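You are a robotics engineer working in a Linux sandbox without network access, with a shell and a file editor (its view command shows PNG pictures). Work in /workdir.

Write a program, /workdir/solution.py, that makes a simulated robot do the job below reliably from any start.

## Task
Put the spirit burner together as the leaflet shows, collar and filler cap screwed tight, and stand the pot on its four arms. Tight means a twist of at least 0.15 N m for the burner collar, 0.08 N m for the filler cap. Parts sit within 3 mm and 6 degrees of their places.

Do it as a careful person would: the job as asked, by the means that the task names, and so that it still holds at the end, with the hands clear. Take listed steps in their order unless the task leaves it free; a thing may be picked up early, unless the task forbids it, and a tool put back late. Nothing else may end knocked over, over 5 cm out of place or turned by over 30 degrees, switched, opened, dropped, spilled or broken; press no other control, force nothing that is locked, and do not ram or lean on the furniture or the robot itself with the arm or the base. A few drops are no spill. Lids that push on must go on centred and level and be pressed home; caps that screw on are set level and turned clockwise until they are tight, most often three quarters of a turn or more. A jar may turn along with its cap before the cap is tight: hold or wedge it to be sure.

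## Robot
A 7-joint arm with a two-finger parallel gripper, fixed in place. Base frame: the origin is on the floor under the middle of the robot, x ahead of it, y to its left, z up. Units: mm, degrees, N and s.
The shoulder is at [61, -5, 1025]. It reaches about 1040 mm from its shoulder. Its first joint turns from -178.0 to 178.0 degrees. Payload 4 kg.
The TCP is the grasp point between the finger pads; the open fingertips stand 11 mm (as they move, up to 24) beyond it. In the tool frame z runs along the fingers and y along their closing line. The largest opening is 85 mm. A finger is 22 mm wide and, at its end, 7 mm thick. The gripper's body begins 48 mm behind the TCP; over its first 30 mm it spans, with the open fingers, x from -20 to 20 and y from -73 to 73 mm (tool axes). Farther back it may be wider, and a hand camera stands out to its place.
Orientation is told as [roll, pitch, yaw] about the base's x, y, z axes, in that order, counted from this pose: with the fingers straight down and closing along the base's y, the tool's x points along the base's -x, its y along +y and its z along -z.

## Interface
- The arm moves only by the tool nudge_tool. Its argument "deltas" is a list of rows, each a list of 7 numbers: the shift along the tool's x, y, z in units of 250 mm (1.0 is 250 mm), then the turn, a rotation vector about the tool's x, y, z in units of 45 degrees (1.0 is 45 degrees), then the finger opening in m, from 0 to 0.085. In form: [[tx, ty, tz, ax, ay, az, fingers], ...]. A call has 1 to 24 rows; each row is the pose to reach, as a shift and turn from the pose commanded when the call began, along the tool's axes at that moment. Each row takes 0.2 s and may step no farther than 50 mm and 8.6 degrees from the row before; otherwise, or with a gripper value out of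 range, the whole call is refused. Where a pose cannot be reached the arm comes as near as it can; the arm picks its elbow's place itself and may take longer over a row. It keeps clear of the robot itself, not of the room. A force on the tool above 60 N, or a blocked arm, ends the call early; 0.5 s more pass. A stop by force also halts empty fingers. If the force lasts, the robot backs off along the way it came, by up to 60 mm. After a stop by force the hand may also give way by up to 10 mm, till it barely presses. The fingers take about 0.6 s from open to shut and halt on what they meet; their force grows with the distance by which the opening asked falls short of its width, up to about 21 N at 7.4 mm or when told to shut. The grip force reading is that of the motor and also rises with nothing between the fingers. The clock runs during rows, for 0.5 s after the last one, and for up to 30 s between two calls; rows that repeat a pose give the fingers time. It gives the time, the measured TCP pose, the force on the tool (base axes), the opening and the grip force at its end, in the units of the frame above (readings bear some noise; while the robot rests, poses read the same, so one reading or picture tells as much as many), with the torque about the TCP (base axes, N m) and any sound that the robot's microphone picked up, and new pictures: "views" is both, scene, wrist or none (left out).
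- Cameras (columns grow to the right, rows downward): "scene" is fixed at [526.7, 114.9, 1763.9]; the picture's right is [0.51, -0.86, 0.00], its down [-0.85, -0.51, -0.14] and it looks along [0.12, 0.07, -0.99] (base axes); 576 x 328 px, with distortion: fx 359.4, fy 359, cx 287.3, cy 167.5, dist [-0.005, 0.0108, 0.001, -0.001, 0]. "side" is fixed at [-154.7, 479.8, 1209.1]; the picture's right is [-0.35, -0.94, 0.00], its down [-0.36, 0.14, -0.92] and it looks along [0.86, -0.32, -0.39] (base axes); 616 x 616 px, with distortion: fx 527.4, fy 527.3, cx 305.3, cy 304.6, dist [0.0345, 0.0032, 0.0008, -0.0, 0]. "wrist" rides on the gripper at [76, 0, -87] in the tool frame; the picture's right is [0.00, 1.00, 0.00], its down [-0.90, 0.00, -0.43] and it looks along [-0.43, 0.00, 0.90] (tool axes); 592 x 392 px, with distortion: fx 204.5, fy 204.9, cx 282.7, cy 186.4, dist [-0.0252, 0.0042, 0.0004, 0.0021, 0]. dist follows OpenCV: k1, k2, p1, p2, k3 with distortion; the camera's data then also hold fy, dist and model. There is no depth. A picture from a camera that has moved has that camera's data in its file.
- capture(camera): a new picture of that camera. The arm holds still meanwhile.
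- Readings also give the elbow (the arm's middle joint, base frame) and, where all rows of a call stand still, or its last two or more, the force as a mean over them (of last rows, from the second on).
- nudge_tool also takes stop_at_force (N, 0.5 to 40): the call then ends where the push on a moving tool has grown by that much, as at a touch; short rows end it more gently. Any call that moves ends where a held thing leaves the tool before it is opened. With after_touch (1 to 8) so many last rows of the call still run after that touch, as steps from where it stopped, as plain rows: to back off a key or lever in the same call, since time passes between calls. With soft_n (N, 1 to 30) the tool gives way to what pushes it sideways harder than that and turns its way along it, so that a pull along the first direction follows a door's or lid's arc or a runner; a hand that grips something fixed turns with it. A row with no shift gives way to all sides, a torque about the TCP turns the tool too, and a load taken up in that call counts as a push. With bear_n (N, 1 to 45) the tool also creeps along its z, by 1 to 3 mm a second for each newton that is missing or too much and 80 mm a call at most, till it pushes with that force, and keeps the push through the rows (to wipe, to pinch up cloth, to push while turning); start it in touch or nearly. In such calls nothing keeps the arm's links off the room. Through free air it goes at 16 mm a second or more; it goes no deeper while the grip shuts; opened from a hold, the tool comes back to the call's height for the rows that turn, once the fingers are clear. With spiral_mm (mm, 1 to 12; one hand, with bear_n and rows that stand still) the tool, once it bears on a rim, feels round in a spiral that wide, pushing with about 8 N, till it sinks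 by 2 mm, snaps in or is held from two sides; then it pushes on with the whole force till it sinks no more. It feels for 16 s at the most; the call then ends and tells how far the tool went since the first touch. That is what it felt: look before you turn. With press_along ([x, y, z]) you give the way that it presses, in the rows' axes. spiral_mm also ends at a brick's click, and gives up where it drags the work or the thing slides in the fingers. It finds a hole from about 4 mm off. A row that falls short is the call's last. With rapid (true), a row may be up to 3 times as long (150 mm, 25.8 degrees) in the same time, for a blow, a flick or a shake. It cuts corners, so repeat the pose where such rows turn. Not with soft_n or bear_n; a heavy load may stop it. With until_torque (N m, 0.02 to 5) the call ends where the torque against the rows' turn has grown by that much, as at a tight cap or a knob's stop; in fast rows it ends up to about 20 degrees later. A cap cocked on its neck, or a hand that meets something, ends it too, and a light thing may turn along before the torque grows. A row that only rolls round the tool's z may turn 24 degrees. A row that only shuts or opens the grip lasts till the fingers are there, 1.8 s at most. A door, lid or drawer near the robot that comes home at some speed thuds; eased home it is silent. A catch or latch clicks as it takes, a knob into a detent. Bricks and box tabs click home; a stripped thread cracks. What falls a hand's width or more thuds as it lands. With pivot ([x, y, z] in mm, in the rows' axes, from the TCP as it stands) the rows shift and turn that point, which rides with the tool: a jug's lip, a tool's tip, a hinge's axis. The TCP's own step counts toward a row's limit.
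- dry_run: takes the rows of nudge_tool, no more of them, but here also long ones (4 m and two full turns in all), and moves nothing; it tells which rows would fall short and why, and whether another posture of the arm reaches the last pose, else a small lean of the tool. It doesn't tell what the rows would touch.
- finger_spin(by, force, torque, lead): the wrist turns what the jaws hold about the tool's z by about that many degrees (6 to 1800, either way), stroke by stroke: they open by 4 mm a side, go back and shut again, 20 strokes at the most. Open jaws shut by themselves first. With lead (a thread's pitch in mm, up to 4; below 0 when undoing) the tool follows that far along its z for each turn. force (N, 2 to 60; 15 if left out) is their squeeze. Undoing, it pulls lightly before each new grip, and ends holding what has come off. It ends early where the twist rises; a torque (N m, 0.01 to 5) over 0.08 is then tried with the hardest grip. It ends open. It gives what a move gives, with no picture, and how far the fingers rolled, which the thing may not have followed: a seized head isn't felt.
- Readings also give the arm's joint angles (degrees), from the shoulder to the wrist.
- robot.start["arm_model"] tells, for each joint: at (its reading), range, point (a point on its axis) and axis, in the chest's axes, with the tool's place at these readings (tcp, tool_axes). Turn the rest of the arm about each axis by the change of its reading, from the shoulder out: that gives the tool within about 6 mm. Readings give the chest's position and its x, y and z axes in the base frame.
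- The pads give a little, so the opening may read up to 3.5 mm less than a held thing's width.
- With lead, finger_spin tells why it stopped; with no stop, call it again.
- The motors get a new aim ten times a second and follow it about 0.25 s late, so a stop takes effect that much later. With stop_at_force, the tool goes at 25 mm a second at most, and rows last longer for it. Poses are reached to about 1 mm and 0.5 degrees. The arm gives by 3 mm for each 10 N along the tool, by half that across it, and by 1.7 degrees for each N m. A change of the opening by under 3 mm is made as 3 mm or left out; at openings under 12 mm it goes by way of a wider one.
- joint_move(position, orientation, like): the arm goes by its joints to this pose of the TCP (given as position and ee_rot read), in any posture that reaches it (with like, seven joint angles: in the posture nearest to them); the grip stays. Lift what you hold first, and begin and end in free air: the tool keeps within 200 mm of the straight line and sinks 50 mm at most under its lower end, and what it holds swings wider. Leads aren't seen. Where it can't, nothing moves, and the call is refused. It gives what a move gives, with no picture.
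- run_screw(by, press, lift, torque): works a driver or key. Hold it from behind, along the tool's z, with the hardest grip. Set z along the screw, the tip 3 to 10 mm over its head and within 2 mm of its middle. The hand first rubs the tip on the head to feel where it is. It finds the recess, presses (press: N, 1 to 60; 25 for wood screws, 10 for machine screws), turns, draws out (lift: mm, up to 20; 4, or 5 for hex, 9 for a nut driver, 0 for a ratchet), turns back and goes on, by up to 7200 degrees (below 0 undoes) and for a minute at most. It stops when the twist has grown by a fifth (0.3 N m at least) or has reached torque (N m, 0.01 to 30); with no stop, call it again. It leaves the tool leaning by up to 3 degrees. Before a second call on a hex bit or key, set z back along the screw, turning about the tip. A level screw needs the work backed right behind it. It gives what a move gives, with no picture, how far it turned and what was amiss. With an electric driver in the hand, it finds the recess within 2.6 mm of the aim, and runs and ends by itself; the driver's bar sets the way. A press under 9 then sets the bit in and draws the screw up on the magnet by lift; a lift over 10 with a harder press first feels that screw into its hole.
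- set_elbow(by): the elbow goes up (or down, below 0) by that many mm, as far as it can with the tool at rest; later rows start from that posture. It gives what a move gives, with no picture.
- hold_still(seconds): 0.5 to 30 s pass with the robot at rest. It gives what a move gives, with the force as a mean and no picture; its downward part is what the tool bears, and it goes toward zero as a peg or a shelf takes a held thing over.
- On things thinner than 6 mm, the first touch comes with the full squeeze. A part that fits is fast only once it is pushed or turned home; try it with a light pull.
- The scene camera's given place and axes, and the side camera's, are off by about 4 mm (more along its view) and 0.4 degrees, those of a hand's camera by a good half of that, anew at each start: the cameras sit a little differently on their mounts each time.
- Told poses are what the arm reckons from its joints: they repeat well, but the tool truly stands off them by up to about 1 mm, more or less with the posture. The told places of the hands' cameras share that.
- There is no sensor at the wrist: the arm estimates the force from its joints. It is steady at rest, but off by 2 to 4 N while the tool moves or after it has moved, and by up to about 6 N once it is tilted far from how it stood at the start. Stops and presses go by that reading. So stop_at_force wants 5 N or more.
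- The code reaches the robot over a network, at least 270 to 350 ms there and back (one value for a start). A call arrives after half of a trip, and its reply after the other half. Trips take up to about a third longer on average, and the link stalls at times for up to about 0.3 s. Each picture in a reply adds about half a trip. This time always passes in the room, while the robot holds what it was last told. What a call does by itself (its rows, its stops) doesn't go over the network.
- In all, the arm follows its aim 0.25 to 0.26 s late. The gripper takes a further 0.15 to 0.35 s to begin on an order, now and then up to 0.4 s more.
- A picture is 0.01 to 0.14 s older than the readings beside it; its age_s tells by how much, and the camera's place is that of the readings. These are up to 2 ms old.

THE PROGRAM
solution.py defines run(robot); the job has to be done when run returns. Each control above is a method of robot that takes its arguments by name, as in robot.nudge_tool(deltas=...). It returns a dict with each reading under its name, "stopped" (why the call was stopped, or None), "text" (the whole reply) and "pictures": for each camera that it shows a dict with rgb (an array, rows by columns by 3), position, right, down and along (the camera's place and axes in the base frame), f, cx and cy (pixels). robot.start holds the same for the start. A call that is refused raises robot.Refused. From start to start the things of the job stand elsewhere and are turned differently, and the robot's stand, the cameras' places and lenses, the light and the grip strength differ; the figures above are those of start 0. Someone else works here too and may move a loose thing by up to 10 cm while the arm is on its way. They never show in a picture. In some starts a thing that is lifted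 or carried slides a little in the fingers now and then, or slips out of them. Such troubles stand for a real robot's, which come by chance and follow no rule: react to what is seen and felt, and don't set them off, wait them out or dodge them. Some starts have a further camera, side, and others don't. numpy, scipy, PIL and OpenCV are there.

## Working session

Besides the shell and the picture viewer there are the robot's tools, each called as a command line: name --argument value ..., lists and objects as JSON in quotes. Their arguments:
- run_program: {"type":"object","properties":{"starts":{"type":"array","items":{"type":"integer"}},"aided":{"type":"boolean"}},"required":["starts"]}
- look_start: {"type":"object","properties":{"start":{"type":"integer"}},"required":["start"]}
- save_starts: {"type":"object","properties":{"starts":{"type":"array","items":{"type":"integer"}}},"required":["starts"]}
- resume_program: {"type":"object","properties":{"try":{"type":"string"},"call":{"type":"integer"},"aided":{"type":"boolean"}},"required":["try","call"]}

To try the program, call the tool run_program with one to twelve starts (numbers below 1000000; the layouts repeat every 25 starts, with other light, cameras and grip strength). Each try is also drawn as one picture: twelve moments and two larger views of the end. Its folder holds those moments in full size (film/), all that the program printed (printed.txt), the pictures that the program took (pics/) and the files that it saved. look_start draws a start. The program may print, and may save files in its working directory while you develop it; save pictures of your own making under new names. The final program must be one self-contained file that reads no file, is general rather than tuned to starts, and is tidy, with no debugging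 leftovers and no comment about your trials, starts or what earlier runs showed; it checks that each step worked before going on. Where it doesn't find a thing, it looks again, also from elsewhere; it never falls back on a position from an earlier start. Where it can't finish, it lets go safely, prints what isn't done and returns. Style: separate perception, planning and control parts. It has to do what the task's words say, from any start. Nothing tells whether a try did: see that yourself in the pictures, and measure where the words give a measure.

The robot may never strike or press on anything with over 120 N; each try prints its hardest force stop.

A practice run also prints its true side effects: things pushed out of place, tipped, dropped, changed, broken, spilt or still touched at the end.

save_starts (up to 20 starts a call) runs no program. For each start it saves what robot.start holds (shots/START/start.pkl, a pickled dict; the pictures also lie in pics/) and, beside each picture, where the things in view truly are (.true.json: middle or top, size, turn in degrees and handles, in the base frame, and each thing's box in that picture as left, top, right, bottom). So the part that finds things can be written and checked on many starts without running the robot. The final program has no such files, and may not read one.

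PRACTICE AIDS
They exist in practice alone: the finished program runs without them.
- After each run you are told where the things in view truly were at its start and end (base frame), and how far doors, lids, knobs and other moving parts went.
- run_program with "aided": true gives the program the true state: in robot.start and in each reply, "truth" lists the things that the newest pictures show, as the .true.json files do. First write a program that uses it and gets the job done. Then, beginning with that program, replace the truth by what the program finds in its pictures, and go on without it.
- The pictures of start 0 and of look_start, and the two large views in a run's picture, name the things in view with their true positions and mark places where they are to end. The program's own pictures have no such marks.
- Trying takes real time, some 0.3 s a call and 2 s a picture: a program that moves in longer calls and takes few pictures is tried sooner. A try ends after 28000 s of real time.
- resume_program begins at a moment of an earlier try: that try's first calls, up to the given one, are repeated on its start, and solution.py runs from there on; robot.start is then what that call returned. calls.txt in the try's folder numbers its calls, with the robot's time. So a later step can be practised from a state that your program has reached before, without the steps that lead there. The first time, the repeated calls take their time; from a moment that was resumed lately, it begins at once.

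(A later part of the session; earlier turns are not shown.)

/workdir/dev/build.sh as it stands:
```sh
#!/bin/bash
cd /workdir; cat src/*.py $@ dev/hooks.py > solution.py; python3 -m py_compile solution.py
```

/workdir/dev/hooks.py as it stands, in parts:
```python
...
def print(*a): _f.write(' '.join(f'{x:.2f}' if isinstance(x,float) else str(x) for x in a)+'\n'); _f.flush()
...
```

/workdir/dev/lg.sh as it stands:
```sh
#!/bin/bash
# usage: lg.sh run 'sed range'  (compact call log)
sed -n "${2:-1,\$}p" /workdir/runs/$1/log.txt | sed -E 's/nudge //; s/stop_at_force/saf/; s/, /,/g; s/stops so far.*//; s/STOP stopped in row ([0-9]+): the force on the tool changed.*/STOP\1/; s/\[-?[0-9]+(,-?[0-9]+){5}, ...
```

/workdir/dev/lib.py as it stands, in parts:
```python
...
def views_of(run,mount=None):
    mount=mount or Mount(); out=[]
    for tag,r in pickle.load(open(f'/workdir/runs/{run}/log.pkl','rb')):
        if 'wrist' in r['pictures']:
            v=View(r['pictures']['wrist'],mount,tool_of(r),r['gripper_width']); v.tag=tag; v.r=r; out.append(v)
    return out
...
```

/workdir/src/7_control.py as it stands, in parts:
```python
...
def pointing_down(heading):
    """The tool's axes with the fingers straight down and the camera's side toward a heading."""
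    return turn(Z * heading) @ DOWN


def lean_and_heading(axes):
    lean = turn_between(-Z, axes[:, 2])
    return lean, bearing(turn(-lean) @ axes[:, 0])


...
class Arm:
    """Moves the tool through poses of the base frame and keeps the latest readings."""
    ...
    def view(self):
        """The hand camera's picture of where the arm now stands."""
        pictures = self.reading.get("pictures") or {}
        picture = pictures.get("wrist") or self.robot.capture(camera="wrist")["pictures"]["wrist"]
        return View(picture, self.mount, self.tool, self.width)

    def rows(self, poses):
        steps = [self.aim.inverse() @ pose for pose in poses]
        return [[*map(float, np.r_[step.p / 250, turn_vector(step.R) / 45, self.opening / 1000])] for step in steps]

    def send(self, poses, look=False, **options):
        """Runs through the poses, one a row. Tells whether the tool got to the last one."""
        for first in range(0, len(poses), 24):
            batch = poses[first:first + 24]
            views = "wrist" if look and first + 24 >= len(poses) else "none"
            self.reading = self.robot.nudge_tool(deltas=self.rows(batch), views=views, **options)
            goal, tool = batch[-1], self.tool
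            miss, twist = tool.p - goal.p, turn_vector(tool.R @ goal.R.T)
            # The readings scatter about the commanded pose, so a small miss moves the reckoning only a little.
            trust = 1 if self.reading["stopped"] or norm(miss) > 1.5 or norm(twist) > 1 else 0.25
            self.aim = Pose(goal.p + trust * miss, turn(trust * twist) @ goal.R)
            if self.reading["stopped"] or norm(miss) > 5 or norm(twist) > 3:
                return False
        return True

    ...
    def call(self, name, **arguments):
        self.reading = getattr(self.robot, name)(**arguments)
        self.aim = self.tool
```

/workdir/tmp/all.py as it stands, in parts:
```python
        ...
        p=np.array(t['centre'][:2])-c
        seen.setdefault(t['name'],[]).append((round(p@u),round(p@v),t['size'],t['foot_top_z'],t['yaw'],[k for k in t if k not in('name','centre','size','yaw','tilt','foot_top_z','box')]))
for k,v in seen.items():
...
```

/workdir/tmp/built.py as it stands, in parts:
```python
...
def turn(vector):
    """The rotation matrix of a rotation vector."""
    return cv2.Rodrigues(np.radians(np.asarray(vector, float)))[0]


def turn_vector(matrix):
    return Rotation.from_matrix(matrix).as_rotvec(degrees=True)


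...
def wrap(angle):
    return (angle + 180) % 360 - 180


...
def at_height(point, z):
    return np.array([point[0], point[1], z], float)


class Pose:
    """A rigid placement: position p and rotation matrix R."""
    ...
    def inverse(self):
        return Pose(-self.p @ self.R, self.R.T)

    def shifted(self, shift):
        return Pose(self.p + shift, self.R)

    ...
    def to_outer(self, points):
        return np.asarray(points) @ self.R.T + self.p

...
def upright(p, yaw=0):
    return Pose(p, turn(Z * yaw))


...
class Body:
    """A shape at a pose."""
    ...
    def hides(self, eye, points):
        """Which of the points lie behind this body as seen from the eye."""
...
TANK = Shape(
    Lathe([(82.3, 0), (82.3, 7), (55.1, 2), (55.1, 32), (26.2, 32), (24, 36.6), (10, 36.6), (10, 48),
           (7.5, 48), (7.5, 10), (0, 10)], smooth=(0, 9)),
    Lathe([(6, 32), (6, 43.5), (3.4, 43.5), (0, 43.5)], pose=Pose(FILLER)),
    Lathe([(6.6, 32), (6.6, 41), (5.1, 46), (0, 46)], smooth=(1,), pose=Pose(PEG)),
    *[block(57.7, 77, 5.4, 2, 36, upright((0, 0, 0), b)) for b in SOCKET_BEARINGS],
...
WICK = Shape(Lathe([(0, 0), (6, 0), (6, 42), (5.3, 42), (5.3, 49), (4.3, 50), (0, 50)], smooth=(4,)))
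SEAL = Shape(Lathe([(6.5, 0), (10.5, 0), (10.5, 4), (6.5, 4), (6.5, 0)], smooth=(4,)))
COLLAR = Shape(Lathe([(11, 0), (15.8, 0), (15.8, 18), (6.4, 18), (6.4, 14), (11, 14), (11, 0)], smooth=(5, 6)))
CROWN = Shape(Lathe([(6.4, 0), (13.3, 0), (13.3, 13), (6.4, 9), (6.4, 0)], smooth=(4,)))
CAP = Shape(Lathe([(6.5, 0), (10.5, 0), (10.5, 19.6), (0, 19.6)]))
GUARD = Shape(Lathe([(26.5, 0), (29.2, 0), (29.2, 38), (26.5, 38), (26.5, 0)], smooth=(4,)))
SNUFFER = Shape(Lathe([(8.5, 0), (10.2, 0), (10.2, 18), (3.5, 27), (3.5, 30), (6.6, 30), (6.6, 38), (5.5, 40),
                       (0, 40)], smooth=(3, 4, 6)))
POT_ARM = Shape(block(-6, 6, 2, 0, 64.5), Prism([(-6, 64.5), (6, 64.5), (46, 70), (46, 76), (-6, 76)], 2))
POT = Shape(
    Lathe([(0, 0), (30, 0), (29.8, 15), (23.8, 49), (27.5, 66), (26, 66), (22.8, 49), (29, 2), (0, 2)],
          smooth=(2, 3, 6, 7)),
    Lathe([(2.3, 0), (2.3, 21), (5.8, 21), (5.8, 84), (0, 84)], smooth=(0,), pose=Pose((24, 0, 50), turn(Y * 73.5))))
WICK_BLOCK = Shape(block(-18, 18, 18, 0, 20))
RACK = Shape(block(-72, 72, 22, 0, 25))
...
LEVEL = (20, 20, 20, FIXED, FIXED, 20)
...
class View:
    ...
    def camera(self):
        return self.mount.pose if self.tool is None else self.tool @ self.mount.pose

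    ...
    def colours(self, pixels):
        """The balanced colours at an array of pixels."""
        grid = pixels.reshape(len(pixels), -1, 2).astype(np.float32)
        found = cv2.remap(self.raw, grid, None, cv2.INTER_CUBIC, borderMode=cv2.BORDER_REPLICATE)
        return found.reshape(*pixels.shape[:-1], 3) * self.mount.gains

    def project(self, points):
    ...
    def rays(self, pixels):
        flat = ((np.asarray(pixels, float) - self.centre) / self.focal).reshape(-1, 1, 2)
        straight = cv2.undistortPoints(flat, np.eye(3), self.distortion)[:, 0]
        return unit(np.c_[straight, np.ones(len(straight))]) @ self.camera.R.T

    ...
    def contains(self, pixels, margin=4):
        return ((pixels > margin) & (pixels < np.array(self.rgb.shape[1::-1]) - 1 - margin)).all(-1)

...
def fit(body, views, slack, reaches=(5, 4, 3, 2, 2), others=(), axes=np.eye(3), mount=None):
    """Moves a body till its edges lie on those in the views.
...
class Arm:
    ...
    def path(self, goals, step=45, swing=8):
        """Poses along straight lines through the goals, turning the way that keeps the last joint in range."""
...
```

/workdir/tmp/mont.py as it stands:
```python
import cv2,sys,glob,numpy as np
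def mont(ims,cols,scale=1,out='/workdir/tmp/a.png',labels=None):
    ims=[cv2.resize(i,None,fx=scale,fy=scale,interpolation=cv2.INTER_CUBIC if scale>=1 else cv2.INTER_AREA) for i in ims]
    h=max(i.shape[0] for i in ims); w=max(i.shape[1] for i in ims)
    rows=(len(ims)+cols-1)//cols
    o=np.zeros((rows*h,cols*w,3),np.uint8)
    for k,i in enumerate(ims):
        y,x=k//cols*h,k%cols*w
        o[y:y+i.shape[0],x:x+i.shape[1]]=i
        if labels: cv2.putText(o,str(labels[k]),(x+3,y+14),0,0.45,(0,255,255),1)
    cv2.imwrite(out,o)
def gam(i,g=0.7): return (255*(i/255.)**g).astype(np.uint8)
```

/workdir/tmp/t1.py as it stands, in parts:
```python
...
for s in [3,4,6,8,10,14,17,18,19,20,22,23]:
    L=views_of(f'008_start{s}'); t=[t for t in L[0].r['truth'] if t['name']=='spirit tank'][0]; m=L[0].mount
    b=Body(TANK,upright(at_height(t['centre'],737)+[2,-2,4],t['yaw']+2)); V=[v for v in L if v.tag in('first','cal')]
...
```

```bash
cd /workdir; dev/lg.sh 011_start2 '/put cap/,/see cap/' 150 | head -9; python3 - <<'E'
import re
s=open('/workdir/src/7_control.py').read()
s=s.replace('''    def rows(self, poses):
        steps = [self.aim.inverse() @ pose for pose in poses]
        return [[*map(float, np.r_[step.p / 250, turn_vector(step.R) / 45, self.opening / 1000])] for step in steps]
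''','''    def rows(self, poses, openings=None):
        steps = [self.aim.inverse() @ pose for pose in poses]
        return [[*map(float, np.r_[step.p / 250, turn_vector(step.R) / 45, opening / 1000])]
                for step, opening in zip(steps, openings or itertools.repeat(self.opening))]
''').replace("def send(self, poses, look=False, **options):","def send(self, poses, look=False, openings=None, **options):").replace("deltas=self.rows(batch),","deltas=self.rows(batch, openings),")
open('/workdir/src/7_control.py','w').write(s)
E
cat > dev/e7.py <<'E'
def run(robot):
    a=Arm(robot); a.opening=0
    def tr():
        a.view(); print('   truth',[(n[:6],TRUTH[n]['centre'],TRUTH[n]['yaw']) for n in('filler cap','spirit tank') if n in TRUTH])
    tr(); P=a.aim.p+[0,0,2]; h0=lean_and_heading(a.aim.R)[1]+10
    def regrip():
        h=lean_and_heading(a.aim.R)[1]; n=int(abs(h0-h)/22)+1
        ps=[a.aim]+[Pose(P,pointing_down(h+(h0-h)*k/n)) for k in range(1,n+1)]
        a.send(ps+ps[-1:]*2,openings=[28]*(n+2)+[0])
    for k in range(13):
        regrip()
        a.send([Pose(P-Z*1.0*j/10,pointing_down(h0-11*j)) for j in range(1,11)],until_torque=0.08); tr()
    for k in range(2):
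        regrip()
        for j in range(1,6): a.send([Pose(P-Z*1,pointing_down(h0-8*j+i)) for i in(4,0,0,0)])
        tr()
    P=P+Z*3; regrip()
    for d in (3,5,7): a.send([Pose(P-Z*d,a.aim.R)]*3)
    a.send([Pose(P,a.aim.R)]*3)
    a.call('finger_spin',by=30,lead=1.5,torque=0.12); tr()
E
dev/build.sh dev/e7.py
```

```text
== put cap
  #80 193s 10  [509.7,178.1,823.1] [-0.1,0.3,-92.6] F [-1.9,1.3,-0.8] [-0.37,-0.33,0.16] w 20.70 20.90 j56  pic33 
tank moved [1.24 0.39 0.  ] -0.05 0.75
  #81 194s 3  [511.6,178.5,813.2] [-0.1,0.3,-92.6] F [-1.6,-1.2,0.2] [0.1,-0.48,0.19] w 20.70 21.00 j55   
  #82 198s 17 {'saf': 7} [510.8,178.7,804.3] [-0.1,0.3,-92.6] F [-2.2,-1.8,1.6] [0.29,-0.43,0.25] w 20.70 20.50 j55 STOP12
  #83 199s 3  [510.8,178.7,804.3] [-0.1,0.3,-92.6] F [-2.1,-1.89,1.42] [0.29,-0.43,0.26] w 20.70 20.40 j55   
down at [ -0.43 -44.16  37.1 ] [-2.1  -1.89  1.42]
  #84 202s 7 {'bear_n': 8} [511.0,178.7,804.0] [-0.1,0.2,-122.6] F [-1.98,-0.61,7.5] [0.12,-0.02,0.25] w 20.70 20.80 j32   
   stroke 0 0 [ -0.22 -44.    36.8 ] 0.25
```

resume_program --try "011_start2" --call 83 --aided true

```text
start 2: the program crashed; ended at 200 s after 2 calls; force stops 1, the hardest at 60 N; side effects: sp filler is still touched; picture: runs/013_start2/film.png
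truly, at the start (base frame, mm): spirit tank middle [543.0, 208.0, 761.0], turned -48.0 degrees; wick tube middle [396.0, 247.0, 767.0], turned -45.0 degrees; fibre seal middle [306.0, 337.0, 739.0], turned -29.0 degrees; flame crown middle [482.0, 330.0, 743.0], turned -144.0 degrees; wind guard middle [457.0, 447.0, 756.0], turned -87.0 degrees; copper snuffer middle [562.0, 390.0, 757.0], turned 141.0 degrees; pot arm middle [593.0, 87.0, 779.0], turned -135.0 degrees; pot arm middle [620.0, 60.0, 779.0], turned -135.0 degrees; pot arm middle [647.0, 33.0, 779.0], turned -135.0 degrees; pot arm middle [674.0, 6.0, 779.0], turned -135.0 degrees; one cup pot middle [781.0, 198.0, 778.0], turned -53.0 degrees; burner collar middle [315.0, 261.0, 746.0], turned -31.0 degrees; filler cap middle [646.0, 126.0, 747.0], turned 21.0 degrees; arm rack middle [619.0, 32.0, 749.0], turned -45.0 degrees; dry tag middle [833.0, -182.0, 767.0], turned 45.0 degrees
truly, at the end (base frame, mm): spirit tank middle [543.0, 208.0, 761.0], turned -48.0 degrees; wick tube middle [542.0, 208.0, 776.0], turned -45.0 degrees; fibre seal middle [306.0, 337.0, 739.0], turned -29.0 degrees; flame crown middle [542.0, 208.0, 804.0], turned -144.0 degrees; wind guard middle [457.0, 447.0, 756.0], turned -87.0 degrees; copper snuffer middle [562.0, 390.0, 757.0], turned 141.0 degrees; pot arm middle [592.0, 88.0, 779.0], turned -135.0 degrees; pot arm middle [620.0, 60.0, 779.0], turned -135.0 degrees; pot arm middle [647.0, 33.0, 779.0], turned -135.0 degrees; pot arm middle [674.0, 6.0, 779.0], turned -135.0 degrees; one cup pot middle [781.0, 198.0, 778.0], turned -53.0 degrees; burner collar middle [543.0, 208.0, 788.0], turned 14.0 degrees; filler cap middle [511.0, 179.0, 784.0],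 turned 64.0 degrees; grey work board middle [559.0, 219.0, 731.0], turned -45.0 degrees; wick block middle [396.0, 247.0, 747.0], turned -45.0 degrees; arm rack middle [618.0, 31.0, 749.0], turned -45.0 degrees
Traceback (most recent call last):
  File "solution.py", line 657, in run
    try: _run(Spy(robot))
         ~~~~^^^^^^^^^^^^
  File "solution.py", line 619, in run
    regrip()
    ~~~~~~^^
  File "solution.py", line 617, in regrip
    a.send(ps+ps[-1:]*2,openings=[28]*(n+2)+[0])
    ~~~~~~^^^^^^^^^^^^^^^^^^^^^^^^^^^^^^^^^^^^^^
  File "solution.py", line 569, in send
    self.reading = self.robot.nudge_tool(deltas=self.rows(batch, openings), views=views, **options)
                   ~~~~~~~~~~~~~~~~~~~~~^^^^^^^^^^^^^^^^^^^^^^^^^^^^^^^^^^^^^^^^^^^^^^^^^^^^^^^^^^^
  File "solution.py", line 653, in f
    r=getattr(s._r,name)(**k); s.n+=1; s.note(name,r,k); return r
Refused: row 2 steps farther than a row can; nothing moved
```

```bash
cd /workdir; dev/lg.sh 013_start2 '1,$' 330 | grep -v capture | sed -E "s/\{'until_torque': 0.08\}/UT/; s/STOP stopped in row ([0-9]+).*/STOP\1/; s/\[-?[0-9.]+,-?[0-9.]+,(-?[0-9.]+)\] F/h\1 F/" | awk '/truth/{printf " %s\n",$0; next}{printf "\n%s",$0}' | grep -v '^$' | sed "s/('filler',//; s/('spirit',//"
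```

```text
  #0 199s start 0  [511.0,178.8,804.4] h-92.6 F [-2.1,-1.89,1.42] [0.29,-0.43,0.26] w 20.70 20.60 j55       truth [[511.0,179.0,784.0],64.0),[543.0,208.0,761.0],-48.0)]
real 440
```

```bash
cd /workdir; python3 - <<'E'
s=open('/workdir/dev/e7.py').read()
s=s.replace("ps=[a.aim]+[Pose(P,pointing_down(h+(h0-h)*k/n)) for k in range(1,n+1)]","ps=[a.aim]+[Pose(P,pointing_down(h+(h0-h)*k/n)) for k in range(0,n+1)]").replace("[28]*(n+2)+[0]","[28]*(n+3)+[0]")
s=s.replace("[Pose(P-Z*1.0*j/10,pointing_down(h0-11*j)) for j in range(1,11)]","[Pose(P-Z*0.8,pointing_down(h0-11*j)) for j in range(0,11)]")
open('/workdir/dev/e7.py','w').write(s)
E
dev/build.sh dev/e7.py; cat > dev/lg2.sh <<'E'
#!/bin/bash
/workdir/dev/lg.sh $1 '1,$' 330 | grep -v capture | sed -E "s/\{'until_torque': ([0-9.]+)\}/UT\1/; s/STOP stopped in row ([0-9]+).*/STOP\1/; s/\[-?[0-9.]+,-?[0-9.]+,(-?[0-9.]+)\] F/h\1 F/" | awk '/truth/{printf " %s\n",$0; next}{printf "\n%s",$0}' | grep -v '^$' | sed -E "s/\('[a-z ]+',//g; s/ +/ /g; s/\.0\b//g"
E
chmod +x dev/lg2.sh
```

```text
(no output)
```

resume_program --try "011_start2" --call 83 --aided true

```text
start 2: the program ran to its end; ended at 315 s after 61 calls; force stops 0; side effects: none; picture: runs/014_start2/film.png
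truly, at the start (base frame, mm): spirit tank middle [543.0, 208.0, 761.0], turned -48.0 degrees; wick tube middle [396.0, 247.0, 767.0], turned -45.0 degrees; fibre seal middle [306.0, 337.0, 739.0], turned -29.0 degrees; flame crown middle [482.0, 330.0, 743.0], turned -144.0 degrees; wind guard middle [457.0, 447.0, 756.0], turned -87.0 degrees; copper snuffer middle [562.0, 390.0, 757.0], turned 141.0 degrees; pot arm middle [593.0, 87.0, 779.0], turned -135.0 degrees; pot arm middle [620.0, 60.0, 779.0], turned -135.0 degrees; pot arm middle [647.0, 33.0, 779.0], turned -135.0 degrees; pot arm middle [674.0, 6.0, 779.0], turned -135.0 degrees; one cup pot middle [781.0, 198.0, 778.0], turned -53.0 degrees; burner collar middle [315.0, 261.0, 746.0], turned -31.0 degrees; filler cap middle [646.0, 126.0, 747.0], turned 21.0 degrees; arm rack middle [619.0, 32.0, 749.0], turned -45.0 degrees; dry tag middle [833.0, -182.0, 767.0], turned 45.0 degrees
truly, at the end (base frame, mm): spirit tank middle [543.0, 208.0, 761.0], turned -48.0 degrees; wick tube middle [542.0, 207.0, 776.0], turned -45.0 degrees; fibre seal middle [306.0, 337.0, 739.0], turned -29.0 degrees; flame crown middle [542.0, 208.0, 804.0], turned -144.0 degrees; wind guard middle [457.0, 447.0, 756.0], turned -87.0 degrees; copper snuffer middle [562.0, 390.0, 757.0], turned 141.0 degrees; pot arm middle [592.0, 88.0, 779.0], turned -135.0 degrees; pot arm middle [620.0, 60.0, 779.0], turned -135.0 degrees; pot arm middle [647.0, 33.0, 779.0], turned -135.0 degrees; pot arm middle [674.0, 6.0, 779.0], turned -135.0 degrees; one cup pot middle [781.0, 198.0, 778.0], turned -53.0 degrees; burner collar middle [543.0, 208.0, 788.0], turned 14.0 degrees; filler cap middle [511.0, 179.0, 781.0],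 turned 137.0 degrees; grey work board middle [559.0, 219.0, 731.0], turned -45.0 degrees; wick block middle [396.0, 247.0, 747.0], turned -45.0 degrees; arm rack middle [618.0, 31.0, 749.0], turned -45.0 degrees
```

```bash
cd /workdir; dev/lg2.sh 014_start2
```

```text
 #0 199s start 0 [511,178.8,804.4] h-92.6 F [-2.1,-1.89,1.42] [0.29,-0.43,0.26] w 20.70 20.60 j55 truth [[511,179,784],64),[543,208,761],-48)]
 #2 203s 5 [510.9,178.7,806] h-82.5 F [-1.91,-0.29,0.83] [-0.02,-0.4,0.15] w 20.70 21.10 j62 
 #3 206s 11 UT0.08 [510.9,178.6,805.6] h-164.5 F [-2.8,0.6,0.7] [-0.19,-0.25,0.03] w 20.70 20.70 j-2 STOP10 truth [[511,179,784],-17),[543,208,761],-48)]
 #5 210s 8 [510.9,178.3,806.4] h-82.6 F [-1.47,0.55,-0.6] [0.02,-0.33,0.13] w 20.70 21.40 j50 
 #6 212s 11 UT0.08 [510.9,178.4,806.1] h-136.1 F [-2.1,-0.6,-0.6] [-0.04,-0.26,0.01] w 20.70 20.70 j8 STOP8 truth [[511,179,784],-71),[543,208,761],-48)]
 #8 216s 7 [511.1,178.8,805.9] h-82.3 F [-0.73,0.16,0.48] [-0.12,0.11,0.12] w 20.70 20.90 j34 
 #9 219s 11 UT0.08 [511.1,178.5,805.1] h167.3 F [-0.4,1.1,0.6] [-0.21,-0.27,0.11] w 20.70 20.70 j-58 truth [[511,179,783],180),[543,208,761],-48)]
 #11 224s 10 [511.1,178.4,806.4] h-82.3 F [-1.52,-0.09,-0.4] [-0.2,-0.33,0.13] w 20.70 20.20 j24 
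 #12 226s 11 UT0.08 [511.1,178.3,806.3] h-107.6 F [-1.6,0.5,0.7] [-0.14,-0.3,-0.01] w 20.70 20.90 j1 STOP5 truth [[511,179,783],155),[543,208,761],-48)]
 #14 229s 6 [511.1,178.7,806.4] h-82.6 F [-0.77,-0.46,0.78] [-0.08,-0.21,0.06] w 20.70 21.30 j23 
 #15 231s 11 UT0.08 [511.1,178.7,806.3] h-105.7 F [-1.5,0.1,1.7] [0.08,-0.18,0.19] w 20.70 20.80 j2 STOP4 truth [[511,179,783],131),[543,208,761],-48)]
 #17 235s 6 [511.1,178.9,805.9] h-83 F [-1.88,0.41,-0.1] [-0.28,-0.27,0.12] w 20.70 20.60 j23 
 #18 238s 11 UT0.08 [511.3,178.6,805.4] h167.4 F [-1.5,-0.2,0.5] [-0.08,-0.21,0.13] w 20.70 21.30 j-78 truth [[511,179,782],22),[543,208,761],-48)]
 #20 243s 10 [511.1,179.1,806.2] h-82.6 F [-2.96,0.68,0.49] [0.01,-0.57,0.06] w 20.70 20.80 j23 
 #21 245s 11 UT0.08 [511.1,179.1,806.2] h-90 F [-1.1,-0.6,1] [-0.18,-0.14,0.05] w 20.70 20.90 j16 STOP3 truth [[511,179,782],14),[543,208,761],-48)]
 #23 248s 5 [511.1,178.8,806.4] h-82.4 F [-1.68,-0.18,0.22] [0.02,-0.34,-0.1] w 20.70 21.40 j23 
 #24 249s 11 UT0.08 [511.1,178.8,806.4] h-84.5 F [0.2,-0.4,-0.6] [0.06,-0.06,0.02] w 20.70 20.90 j21 STOP3 truth [[511,179,782],11),[543,208,761],-48)]
 #26 252s 5 [511.2,178.7,806.7] h-83.1 F [0.06,-0.81,-0.27] [0.28,-0.09,0.09] w 20.70 20.30 j22 
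 #27 255s 11 UT0.08 [511.1,178.8,806.3] h167.2 F [-2.2,1.4,4.3] [-0.24,-0.4,0.09] w 20.70 20.90 j-79 truth [[511,179,782],-98),[543,208,761],-48)]
 #29 260s 10 [511.1,178.7,806.4] h-82.6 F [-1.87,-0.61,2.11] [0.12,-0.49,0.06] w 20.70 20.30 j22 
 #30 262s 11 UT0.08 [511.1,178.9,806.4] h-86.2 F [-1.6,-1,1.6] [0.13,-0.37,0.18] w 20.70 20.90 j19 STOP3 truth [[511,179,782],-102),[543,208,761],-48)]
 #32 265s 5 [511.2,178.9,806.6] h-82.4 F [-2.55,-1.29,1.14] [0.26,-0.63,0.01] w 20.70 20.50 j23 
 #33 266s 11 UT0.08 [511.2,178.9,806.6] h-85.6 F [-1.9,0.5,1] [-0.16,-0.28,0.11] w 20.70 20.80 j20 STOP3 truth [[511,179,782],-106),[543,208,761],-48)]
 #35 270s 5 [511.1,179,805.8] h-82.6 F [-1.16,0.4,0.78] [-0.11,-0.34,0.03] w 20.70 20.90 j23 
 #36 271s 11 UT0.08 [511.1,179,805.8] h-84.7 F [-1.2,-0.1,0.8] [0.09,-0.27,0.1] w 20.70 21.00 j21 STOP3 truth [[511,179,782],-108),[543,208,761],-48)]
 #38 274s 5 [511.1,179.1,806.1] h-82.4 F [-1.31,0.94,2.26] [-0.32,-0.32,-0.02] w 20.70 20.80 j23 
 #39 276s 11 UT0.08 [511.2,179.1,806] h-89.3 F [0.5,-1,1] [0.04,-0.12,-0.11] w 20.70 21.00 j16 STOP3 truth [[511,179,782],-115),[543,208,761],-48)]
 #41 279s 5 [511.1,178.8,806.2] h-82.5 F [-1.84,-0.04,-0.67] [-0.03,-0.41,-0.09] w 20.70 21.10 j23 
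 #42 281s 4 [511.2,178.8,806.2] h-90.5 F [-1.07,0.31,3.02] [-0.31,-0.15,0.32] w 20.70 20.90 j16 
 #43 282s 4 [511.2,178.9,806.2] h-98.6 F [-1.66,-0.28,2.96] [-0.11,-0.25,0.15] w 20.70 20.90 j8 
 #44 284s 4 [511.3,178.9,806.1] h-106.6 F [-2.28,1.2,4.23] [-0.38,-0.41,0.13] w 20.70 20.50 j0 
 #45 286s 4 [511.3,178.9,806.1] h-114.6 F [-2.32,0.8,2.29] [-0.11,-0.37,0.18] w 20.70 20.70 j-7 
 #46 287s 4 [511.3,178.9,806.1] h-122.6 F [-3.02,-0.16,3.36] [-0.09,-0.54,-0.11] w 20.70 21.30 j-15 truth [[511,179,782],-153),[543,208,761],-48)]
 #48 291s 6 [510.8,178.2,805.7] h-82.5 F [0.06,0.72,0.36] [-0.02,-0.2,0.2] w 20.70 20.50 j22 
 #49 293s 4 [510.7,178.2,805.6] h-90.8 F [-1.68,0.11,3.19] [-0.08,-0.64,0.05] w 20.70 20.30 j15 
 #50 295s 4 [510.7,178.2,805.5] h-98.4 F [-1.52,-0.49,3.99] [0.04,-0.22,0.11] w 20.70 20.60 j7 
 #51 296s 4 [510.7,178.4,805.5] h-106.6 F [-2.06,-0.79,3.93] [-0.14,-0.16,0.06] w 20.70 21.10 j0 
 #52 298s 4 [510.7,178.4,805.4] h-114.7 F [-1.25,-2.45,2.55] [0.09,-0.14,0.08] w 20.70 21.60 j-8 
 #53 300s 4 [510.7,178.4,805.3] h-122.8 F [-1.78,-1.48,3.64] [-0.21,-0.28,0.11] w 20.70 20.80 j-16 truth [[511,179,781],168),[543,208,761],-48)]
 #55 303s 6 [510.7,179.9,808.2] h-82.3 F [-2.39,-1.33,0.79] [0.31,-0.29,0.34] w 20.30 20.80 j22 
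 #56 305s 3 [510.7,179.8,808.2] h-82.2 F [-3.46,0.57,2.37] [0.34,-0.29,0.34] w 20.30 21.00 j22 
 #57 306s 3 [510.8,179.7,808.1] h-82.2 F [-5.57,1.3,9.83] [0.33,-0.23,0.33] w 20.30 20.90 j22 
 #58 308s 3 [510.9,179.6,808.1] h-82.1 F [-9.6,-0.03,21.48] [0.31,-0.14,0.31] w 20.30 20.90 j22 
 #59 309s 3 [510.9,179.5,808.1] h-82.1 F [-8.22,1.74,19.16] [0.34,-0.18,0.33] w 20.30 21.10 j23 
 #60 315s finge 0 {'by': 30,'lead': 1.5,'torque': 0.12} [510.6,179.9,808] h-112.6 F [-0.73,-0.51,-0.95] [0.06,-0.06,0.18] w 31.20 0.10 j-2 truth [[511,179,781],137),[543,208,761],-48)]
real 596
```

```bash
cd /workdir; cat > dev/e7.py <<'E'
def run(robot):
    a=Arm(robot); a.opening=0
    def tr():
        a.view(); print('   truth',[(n[:6],TRUTH[n]['centre'],TRUTH[n]['yaw']) for n in('filler cap','spirit tank') if n in TRUTH])
    P=a.aim.p+[0,0,1]; h0=lean_and_heading(a.aim.R)[1]+15
    def regrip():
        h=lean_and_heading(a.aim.R)[1]; n=int(abs(wrap(h0-h))/23)+1
        ps=[a.aim]+[Pose(P,pointing_down(h+wrap(h0-h)*k/n)) for k in range(0,n+1)]
        a.send(ps+ps[-1:],openings=[28]*(n+2)+[0])
    for k in range(11):
        regrip()
        a.send([Pose(P-Z*0.8,pointing_down(h0-19*j)) for j in range(0,7)],look=k>3)
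        if k>3: tr()
    for t in (0.12,0.2):
        regrip(); a.call('finger_spin',by=40,lead=1.5,torque=t); tr()
E
dev/build.sh dev/e7.py
```

```text
(no output)
```

resume_program --try "011_start2" --call 83 --aided true

```text
start 2: the program ran to its end; ended at 305 s after 28 calls; force stops 0; side effects: none; picture: runs/015_start2/film.png
truly, at the start (base frame, mm): spirit tank middle [543.0, 208.0, 761.0], turned -48.0 degrees; wick tube middle [396.0, 247.0, 767.0], turned -45.0 degrees; fibre seal middle [306.0, 337.0, 739.0], turned -29.0 degrees; flame crown middle [482.0, 330.0, 743.0], turned -144.0 degrees; wind guard middle [457.0, 447.0, 756.0], turned -87.0 degrees; copper snuffer middle [562.0, 390.0, 757.0], turned 141.0 degrees; pot arm middle [593.0, 87.0, 779.0], turned -135.0 degrees; pot arm middle [620.0, 60.0, 779.0], turned -135.0 degrees; pot arm middle [647.0, 33.0, 779.0], turned -135.0 degrees; pot arm middle [674.0, 6.0, 779.0], turned -135.0 degrees; one cup pot middle [781.0, 198.0, 778.0], turned -53.0 degrees; burner collar middle [315.0, 261.0, 746.0], turned -31.0 degrees; filler cap middle [646.0, 126.0, 747.0], turned 21.0 degrees; arm rack middle [619.0, 32.0, 749.0], turned -45.0 degrees; dry tag middle [833.0, -182.0, 767.0], turned 45.0 degrees
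truly, at the end (base frame, mm): spirit tank middle [543.0, 208.0, 761.0], turned -48.0 degrees; wick tube middle [542.0, 208.0, 776.0], turned -46.0 degrees; fibre seal middle [306.0, 337.0, 739.0], turned -29.0 degrees; flame crown middle [542.0, 208.0, 804.0], turned -145.0 degrees; wind guard middle [457.0, 447.0, 756.0], turned -87.0 degrees; copper snuffer middle [562.0, 390.0, 757.0], turned 141.0 degrees; pot arm middle [592.0, 88.0, 779.0], turned -135.0 degrees; pot arm middle [620.0, 60.0, 779.0], turned -135.0 degrees; pot arm middle [647.0, 33.0, 779.0], turned -135.0 degrees; pot arm middle [674.0, 6.0, 779.0], turned -135.0 degrees; one cup pot middle [781.0, 198.0, 778.0], turned -53.0 degrees; burner collar middle [543.0, 208.0, 788.0], turned 13.0 degrees; filler cap middle [510.0, 179.0, 779.0], turned 65.0 degrees; grey work board middle [559.0, 219.0, 731.0], turned -45.0 degrees; wick block middle [396.0, 248.0, 747.0], turned -45.0 degrees; arm rack middle [619.0, 31.0, 749.0], turned -45.0 degrees
```

```bash
cd /workdir; dev/lg2.sh 015_start2
```

```text
 #0 199s start 0 [511,178.8,804.4] h-92.6 F [-2.1,-1.89,1.42] [0.29,-0.43,0.26] w 20.70 20.60 j55 
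 #1 202s 4 [510.8,178.8,805.2] h-77.4 F [-2.9,-0.1,1.3] [-0.01,-0.09,0.12] w 20.70 20.90 j65 
 #2 204s 7 [510.8,178.9,804.8] h168.5 F [-3.8,-1,0.6] [0.1,-0.26,0.19] w 20.70 20.60 j11 
 #3 208s 8 [510.5,178.6,805.4] h-77.4 F [-3.3,0.5,0.1] [-0.06,-0.27,0.23] w 20.70 20.60 j65 
 #4 211s 7 [510.3,178.9,804.9] h168.5 F [-6.7,-1,1.6] [-0.08,-0.42,0.27] w 20.70 20.60 j11 
 #5 216s 8 [510.9,178.4,805.6] h-77.5 F [-2,-0.9,0.5] [0.13,-0.16,0.14] w 20.70 21.10 j65 
 #6 218s 7 [510.5,178.8,805.1] h168.5 F [-4.2,-0.8,0.6] [0.18,-0.32,-0.01] w 20.70 20.50 j11 
 #7 222s 8 [510.5,178.3,805] h-77.5 F [-3.7,-0.4,0.5] [-0.08,-0.11,0.19] w 20.70 20.50 j65 
 #8 224s 7 [510.5,178.9,804.4] h168.5 F [-5.4,-1.3,0.6] [0.14,-0.16,0.13] w 20.70 20.80 j11 
 #9 228s 8 [511,178.2,805.8] h-77.5 F [-3.8,-0.9,2.2] [-0.03,-0.05,-0.12] w 20.70 20.90 j65 
 #10 231s 7 [510.5,179,805.3] h168.5 F [-3.3,-1,3.4] [0.44,-0.09,0.3] w 20.70 20.80 j11 pic0 truth [[511,179,782],-147),[543,208,761],-48)]
 #11 235s 8 [510.7,178,804.7] h-77.7 F [-3,0.5,2.8] [-0.21,-0.03,0.17] w 20.70 20.40 j65 
 #12 237s 7 [510.3,178.9,804.3] h168.3 F [-6.6,-0.3,1] [0.03,-0.41,0.13] w 20.70 20.50 j11 pic1 truth [[511,179,781],100),[543,208,761],-48)]
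 #13 242s 8 [510.7,178.5,805.6] h-77.4 F [-5.3,0.4,0.7] [-0.09,-0.39,0.02] w 20.70 21.00 j65 
 #14 244s 7 [510.4,178.9,805.3] h168.4 F [-4.8,-1.1,3.2] [-0.17,-0.26,0.07] w 20.70 20.60 j11 pic2 truth [[511,179,780],-15),[543,208,761],-48)]
 #15 249s 8 [510.8,178.3,805.8] h-77.4 F [-2.4,-0.7,2] [-0.13,0.15,0.15] w 20.30 21.20 j65 
 #16 251s 7 [510.2,178.9,805.4] h168.6 F [-5.4,-0.5,3.8] [0.09,-0.3,0.12] w 20.30 20.50 j11 pic3 truth [[511,179,780],-129),[543,208,761],-48)]
 #17 256s 8 [510.8,178.8,805.1] h-77.7 F [-5.7,0.2,3.8] [-0.24,-0.29,0.13] w 20.70 20.70 j64 
 #18 258s 7 [510.9,178.9,804.8] h168.5 F [-4.8,0,3.2] [-0.23,-0.38,0.13] w 20.70 21.00 j11 pic4 truth [[511,179,779],117),[543,208,761],-48)]
 #19 262s 8 [511.3,178.3,805.1] h-77.5 F [-5.4,0.2,1.9] [-0.28,-0.25,0.14] w 20.70 21.10 j64 
 #20 265s 7 [512.3,178.9,806.3] h168.6 F [-1,-2.3,5.7] [0.04,0.09,0.31] w 20.30 20.70 j10 pic5 truth [[511,179,779],63),[543,208,761],-48)]
 #21 269s 8 [510.8,179.3,803.6] h-77.8 F [-2.6,0.6,0.8] [-0.24,-0.15,0.11] w 20.70 20.70 j64 
 #22 272s 7 [513,178.6,807.2] h168.3 F [-4.1,-0.8,3.8] [-0.02,-0.36,0.18] w 19.90 20.70 j11 pic6 truth [[511,179,779],63),[543,208,761],-48)]
 #23 276s 8 [510.5,179.3,802.7] h-77.5 F [1.2,1.3,0.9] [-0.14,-0.42,-0.13] w 20.70 20.70 j64 
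 #24 289s finge 0 {'by': 40,'lead': 1.5,'torque': 0.12} [510.6,178.6,802.1] h-93.6 F [-1.42,-0.7,-0.05] [0.05,-0.31,-0.04] w 32.40 0.20 j52 STOP the twist at the wrist rose to the torque asked for truth [[510,179,779],63),[543,208,761],-48)]
 #26 292s 4 [510.5,178.9,805.8] h-77.4 F [-3.3,1.3,-1] [-0.37,-0.05,0.13] w 20.30 21.20 j59 
 #27 304s finge 0 {'by': 40,'lead': 1.5,'torque': 0.2} [510.5,179.3,806.2] h-93.6 F [-1.99,-0.52,-0.08] [-0.13,-0.54,0.02] w 31.20 0.10 j46 STOP the twist at the wrist rose to the torque asked for truth [[510,179,779],65),[543,208,761],-48)]
real 294
```

```bash
cd /workdir
cat > tmp/t3.py <<'E'
import sys; sys.path.insert(0,'/workdir/dev')
from lib import *
SH={'fibre seal':SEAL,'burner collar':COLLAR,'flame crown':CROWN,'filler cap':CAP,'wind guard':GUARD,'copper snuffer':SNUFFER,'wick tube':WICK,'wick block':WICK_BLOCK,'arm rack':RACK,'spirit tank':TANK,'one cup pot':POT,'pot arm':POT_ARM}
D={}; orth=[]
for s in [3,4,6,8,10,14,17,18,19,20,22,23]:
    L=views_of(f'008_start{s}'); T={t['name']:t for v in L for t in v.r['truth']}; m=L[0].mount; t=T['spirit tank']
    b=Body(TANK,upright(at_height(t['centre'],737),t['yaw'])); fit(b,[v for v in L if v.tag in('first','cal')],LEVEL,(10,8,6,5,4,3,2,2),mount=m)
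    bd=Pose(np.array(T['grey work board']['centre'])+[0,0,6],turn(Z*-45))
    g=np.stack(np.meshgrid(np.arange(-360,360,1.5),np.arange(230,-200,-1.5)),-1); G=bd.to_outer(np.dstack([g,0*g[...,0]]))
    S=[v for v in L if v.tag in('survey','first')]; meds=[]; stack=[]
    for v in S:
        uv=v.project(G); ok=v.contains(uv); ok[ok]=~v.hand[0].hides(v.camera.p,G[ok]); c=v.colours(uv)
        on=ok&(np.abs(g)<[260,140]).all(-1); meds.append(np.median(c[on],0)); stack.append(np.where(ok[...,None],c,np.nan))
    m.gains=128/np.median(meds,0); print(s,np.median(meds,0),np.array(meds)[:,1].round())
    orth.append(np.nan_to_num(np.nanmedian(stack,0)*m.gains).clip(0,255).astype('u1')[...,::-1])
    for n,sh in SH.items():
        t=T.get(n)
        if not t or t['tilt']>5: continue
        body=Body(sh,upright(at_height(t['centre'],t['foot_top_z'][0]),t['yaw'])); body.pose=body.pose.shifted((t['centre']-body.middle)*[1,1,0])
        for v in S:
            uv=v.project(body.corners)
            if not v.contains(uv).all() or v.hand[0].hides(v.camera.p,body.corners).any(): continue
            px=np.stack(np.meshgrid(np.arange(uv[:,0].min(),uv[:,0].max()),np.arange(uv[:,1].min(),uv[:,1].max())),-1).reshape(-1,2)
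            ins=np.all([body.hides(v.camera.p,v.camera.p+v.rays(px+o)*2000) for o in((1,0),(-1,0),(0,1),(0,-1))],0)
            if ins.any(): D.setdefault(n,[]).append(v.colours(px[ins][::max(1,ins.sum()//150)]))
    o=orth[-1][...,::-1].astype(float)
    D.setdefault('wood',[]).append(o[170:250,42:56].reshape(-1,3)[::3]); D.setdefault('mat',[]).append(o[35:50,200:400].reshape(-1,3)[::9]); D.setdefault('board',[]).append(o[60:245,70:410].reshape(-1,3)[::97])
mont(orth,3,1,'tmp/b.png')
ims=[]
for n,c in D.items():
    c=np.vstack(c).clip(1,400); im=np.full((250,300,3),255,'u1'); l=np.log(c+8); x=l[:,0]-l[:,1]; y=l[:,1]-l[:,2]
    for k in(0,.5,1): cv2.line(im,(int(90+k*150),0),(int(90+k*150),250),(200,200,200)); cv2.line(im,(0,int(210-k*150)),(300,int(210-k*150)),(200,200,200))
    for a,b_,col in list(zip(x,y,c))[::max(1,len(c)//3000)]: cv2.circle(im,(int(90+a*150),int(210-b_*150)),1,tuple(float(min(k,255)) for k in col[::-1]),-1)
    cv2.putText(im,n,(3,14),0,.5,(0,0,0),1); ims.append(im)
    print(n,'r-g',np.percentile(x,[5,25,50,75,95]),'g-b',np.percentile(y,[5,25,50,75,95]),'v',np.percentile(c.max(1),[5,25,50,75,95]).round())
mont(ims,5)
E
python3 tmp/t3.py 2>&1 | grep -v -i warn
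```

```text
  orth.append(np.nan_to_num(np.nanmedian(stack,0)*m.gains).clip(0,255).astype('u1')[...,::-1])
3 [120.51 113.16 101.94] [114. 113. 104. 116. 114. 109.  82.]
4 [108.8  102.65  97.68] [ 97. 107.  92. 103. 120. 109.  73.]
6 [113.8  112.11 110.23] [114. 119. 111. 120. 108. 112.  94.]
8 [129.82 119.09 109.97] [124. 120. 119. 119. 117. 112.  93.]
10 [119.18 115.68 112.34] [126. 121. 116. 114. 123. 110.  98.]
14 [102.16  97.74  86.13] [111. 108.  92.  98. 105.  97.  73.]
17 [133.04 129.17 119.45] [131. 129. 129. 132. 133. 125. 108.]
18 [113.74 104.35  97.6 ] [109. 104. 104. 110. 100. 104. 101.]
19 [85.18 83.6  81.  ] [86. 84. 75. 80. 94. 88. 73.]
20 [132.77 125.91 115.77] [126. 128. 133. 124. 130. 120. 106.]
22 [120.04 117.01 109.16] [117. 131. 117. 116. 126. 121. 108.]
23 [125.21 120.68 110.46] [125. 121. 115. 108. 130. 124.  87.]
flame crown r-g [-0.05 -0.02  0.    0.02  0.09] g-b [-0.07 -0.04 -0.02  0.01  0.1 ] v [17. 30. 49. 63. 77.]
filler cap r-g [0.09 0.86 1.02 1.19 1.37] g-b [-0.03  0.02  0.05  0.09  0.19] v [ 43.  86. 158. 197. 220.]
wind guard r-g [-0.07 -0.03 -0.02 -0.    0.05] g-b [-0.04 -0.01  0.01  0.03  0.12] v [ 39.  53.  64.  85. 202.]
copper snuffer r-g [0.07 0.44 0.57 0.65 0.77] g-b [0.08 0.28 0.41 0.53 0.78] v [ 40.  62.  77. 107. 210.]
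wick tube r-g [0.03 0.06 0.19 0.25 0.31] g-b [0.07 0.12 0.25 0.36 0.52] v [ 35.  82. 102. 142. 216.]
wick block r-g [0.08 0.21 0.24 0.26 0.31] g-b [0.12 0.28 0.33 0.39 0.51] v [ 44.  77. 114. 147. 171.]
arm rack r-g [0.06 0.2  0.23 0.26 0.29] g-b [0.05 0.26 0.34 0.38 0.43] v [ 30.  73. 108. 133. 161.]
spirit tank r-g [0.06 0.21 0.23 0.26 0.41] g-b [0.52 0.76 0.82 0.87 1.37] v [ 92. 145. 176. 212. 268.]
one cup pot r-g [-0.02  0.01  0.05  0.27  0.42] g-b [-0.03  0.02  0.06  0.13  0.31] v [ 55.  71.  84. 103. 182.]
pot arm r-g [-0.46 -0.04  0.01  0.05  0.14] g-b [-0.06 -0.02  0.02  0.12  0.24] v [ 27.  54.  68.  83. 124.]
wood r-g [0.18 0.2  0.21 0.22 0.27] g-b [0.23 0.28 0.3  0.32 0.4 ] v [106. 139. 147. 155. 165.]
mat r-g [-0.44 -0.4  -0.37 -0.34 -0.21] g-b [0.15 0.18 0.2  0.22 0.26] v [ 73.  85.  92.  98. 107.]
board r-g [-0.05 -0.04 -0.02  0.07  0.27] g-b [-0.07 -0.04 -0.02  0.08  0.85] v [ 76. 119. 135. 146. 173.]
fibre seal r-g [0.02 0.46 0.75 0.82 1.  ] g-b [-0.03  0.04  0.08  0.13  0.25] v [ 29.  89. 137. 161. 183.]
burner collar r-g [0.02 0.15 0.21 0.24 0.3 ] g-b [0.07 0.51 0.68 0.81 1.05] v [ 25.  68. 130. 184. 272.]
```

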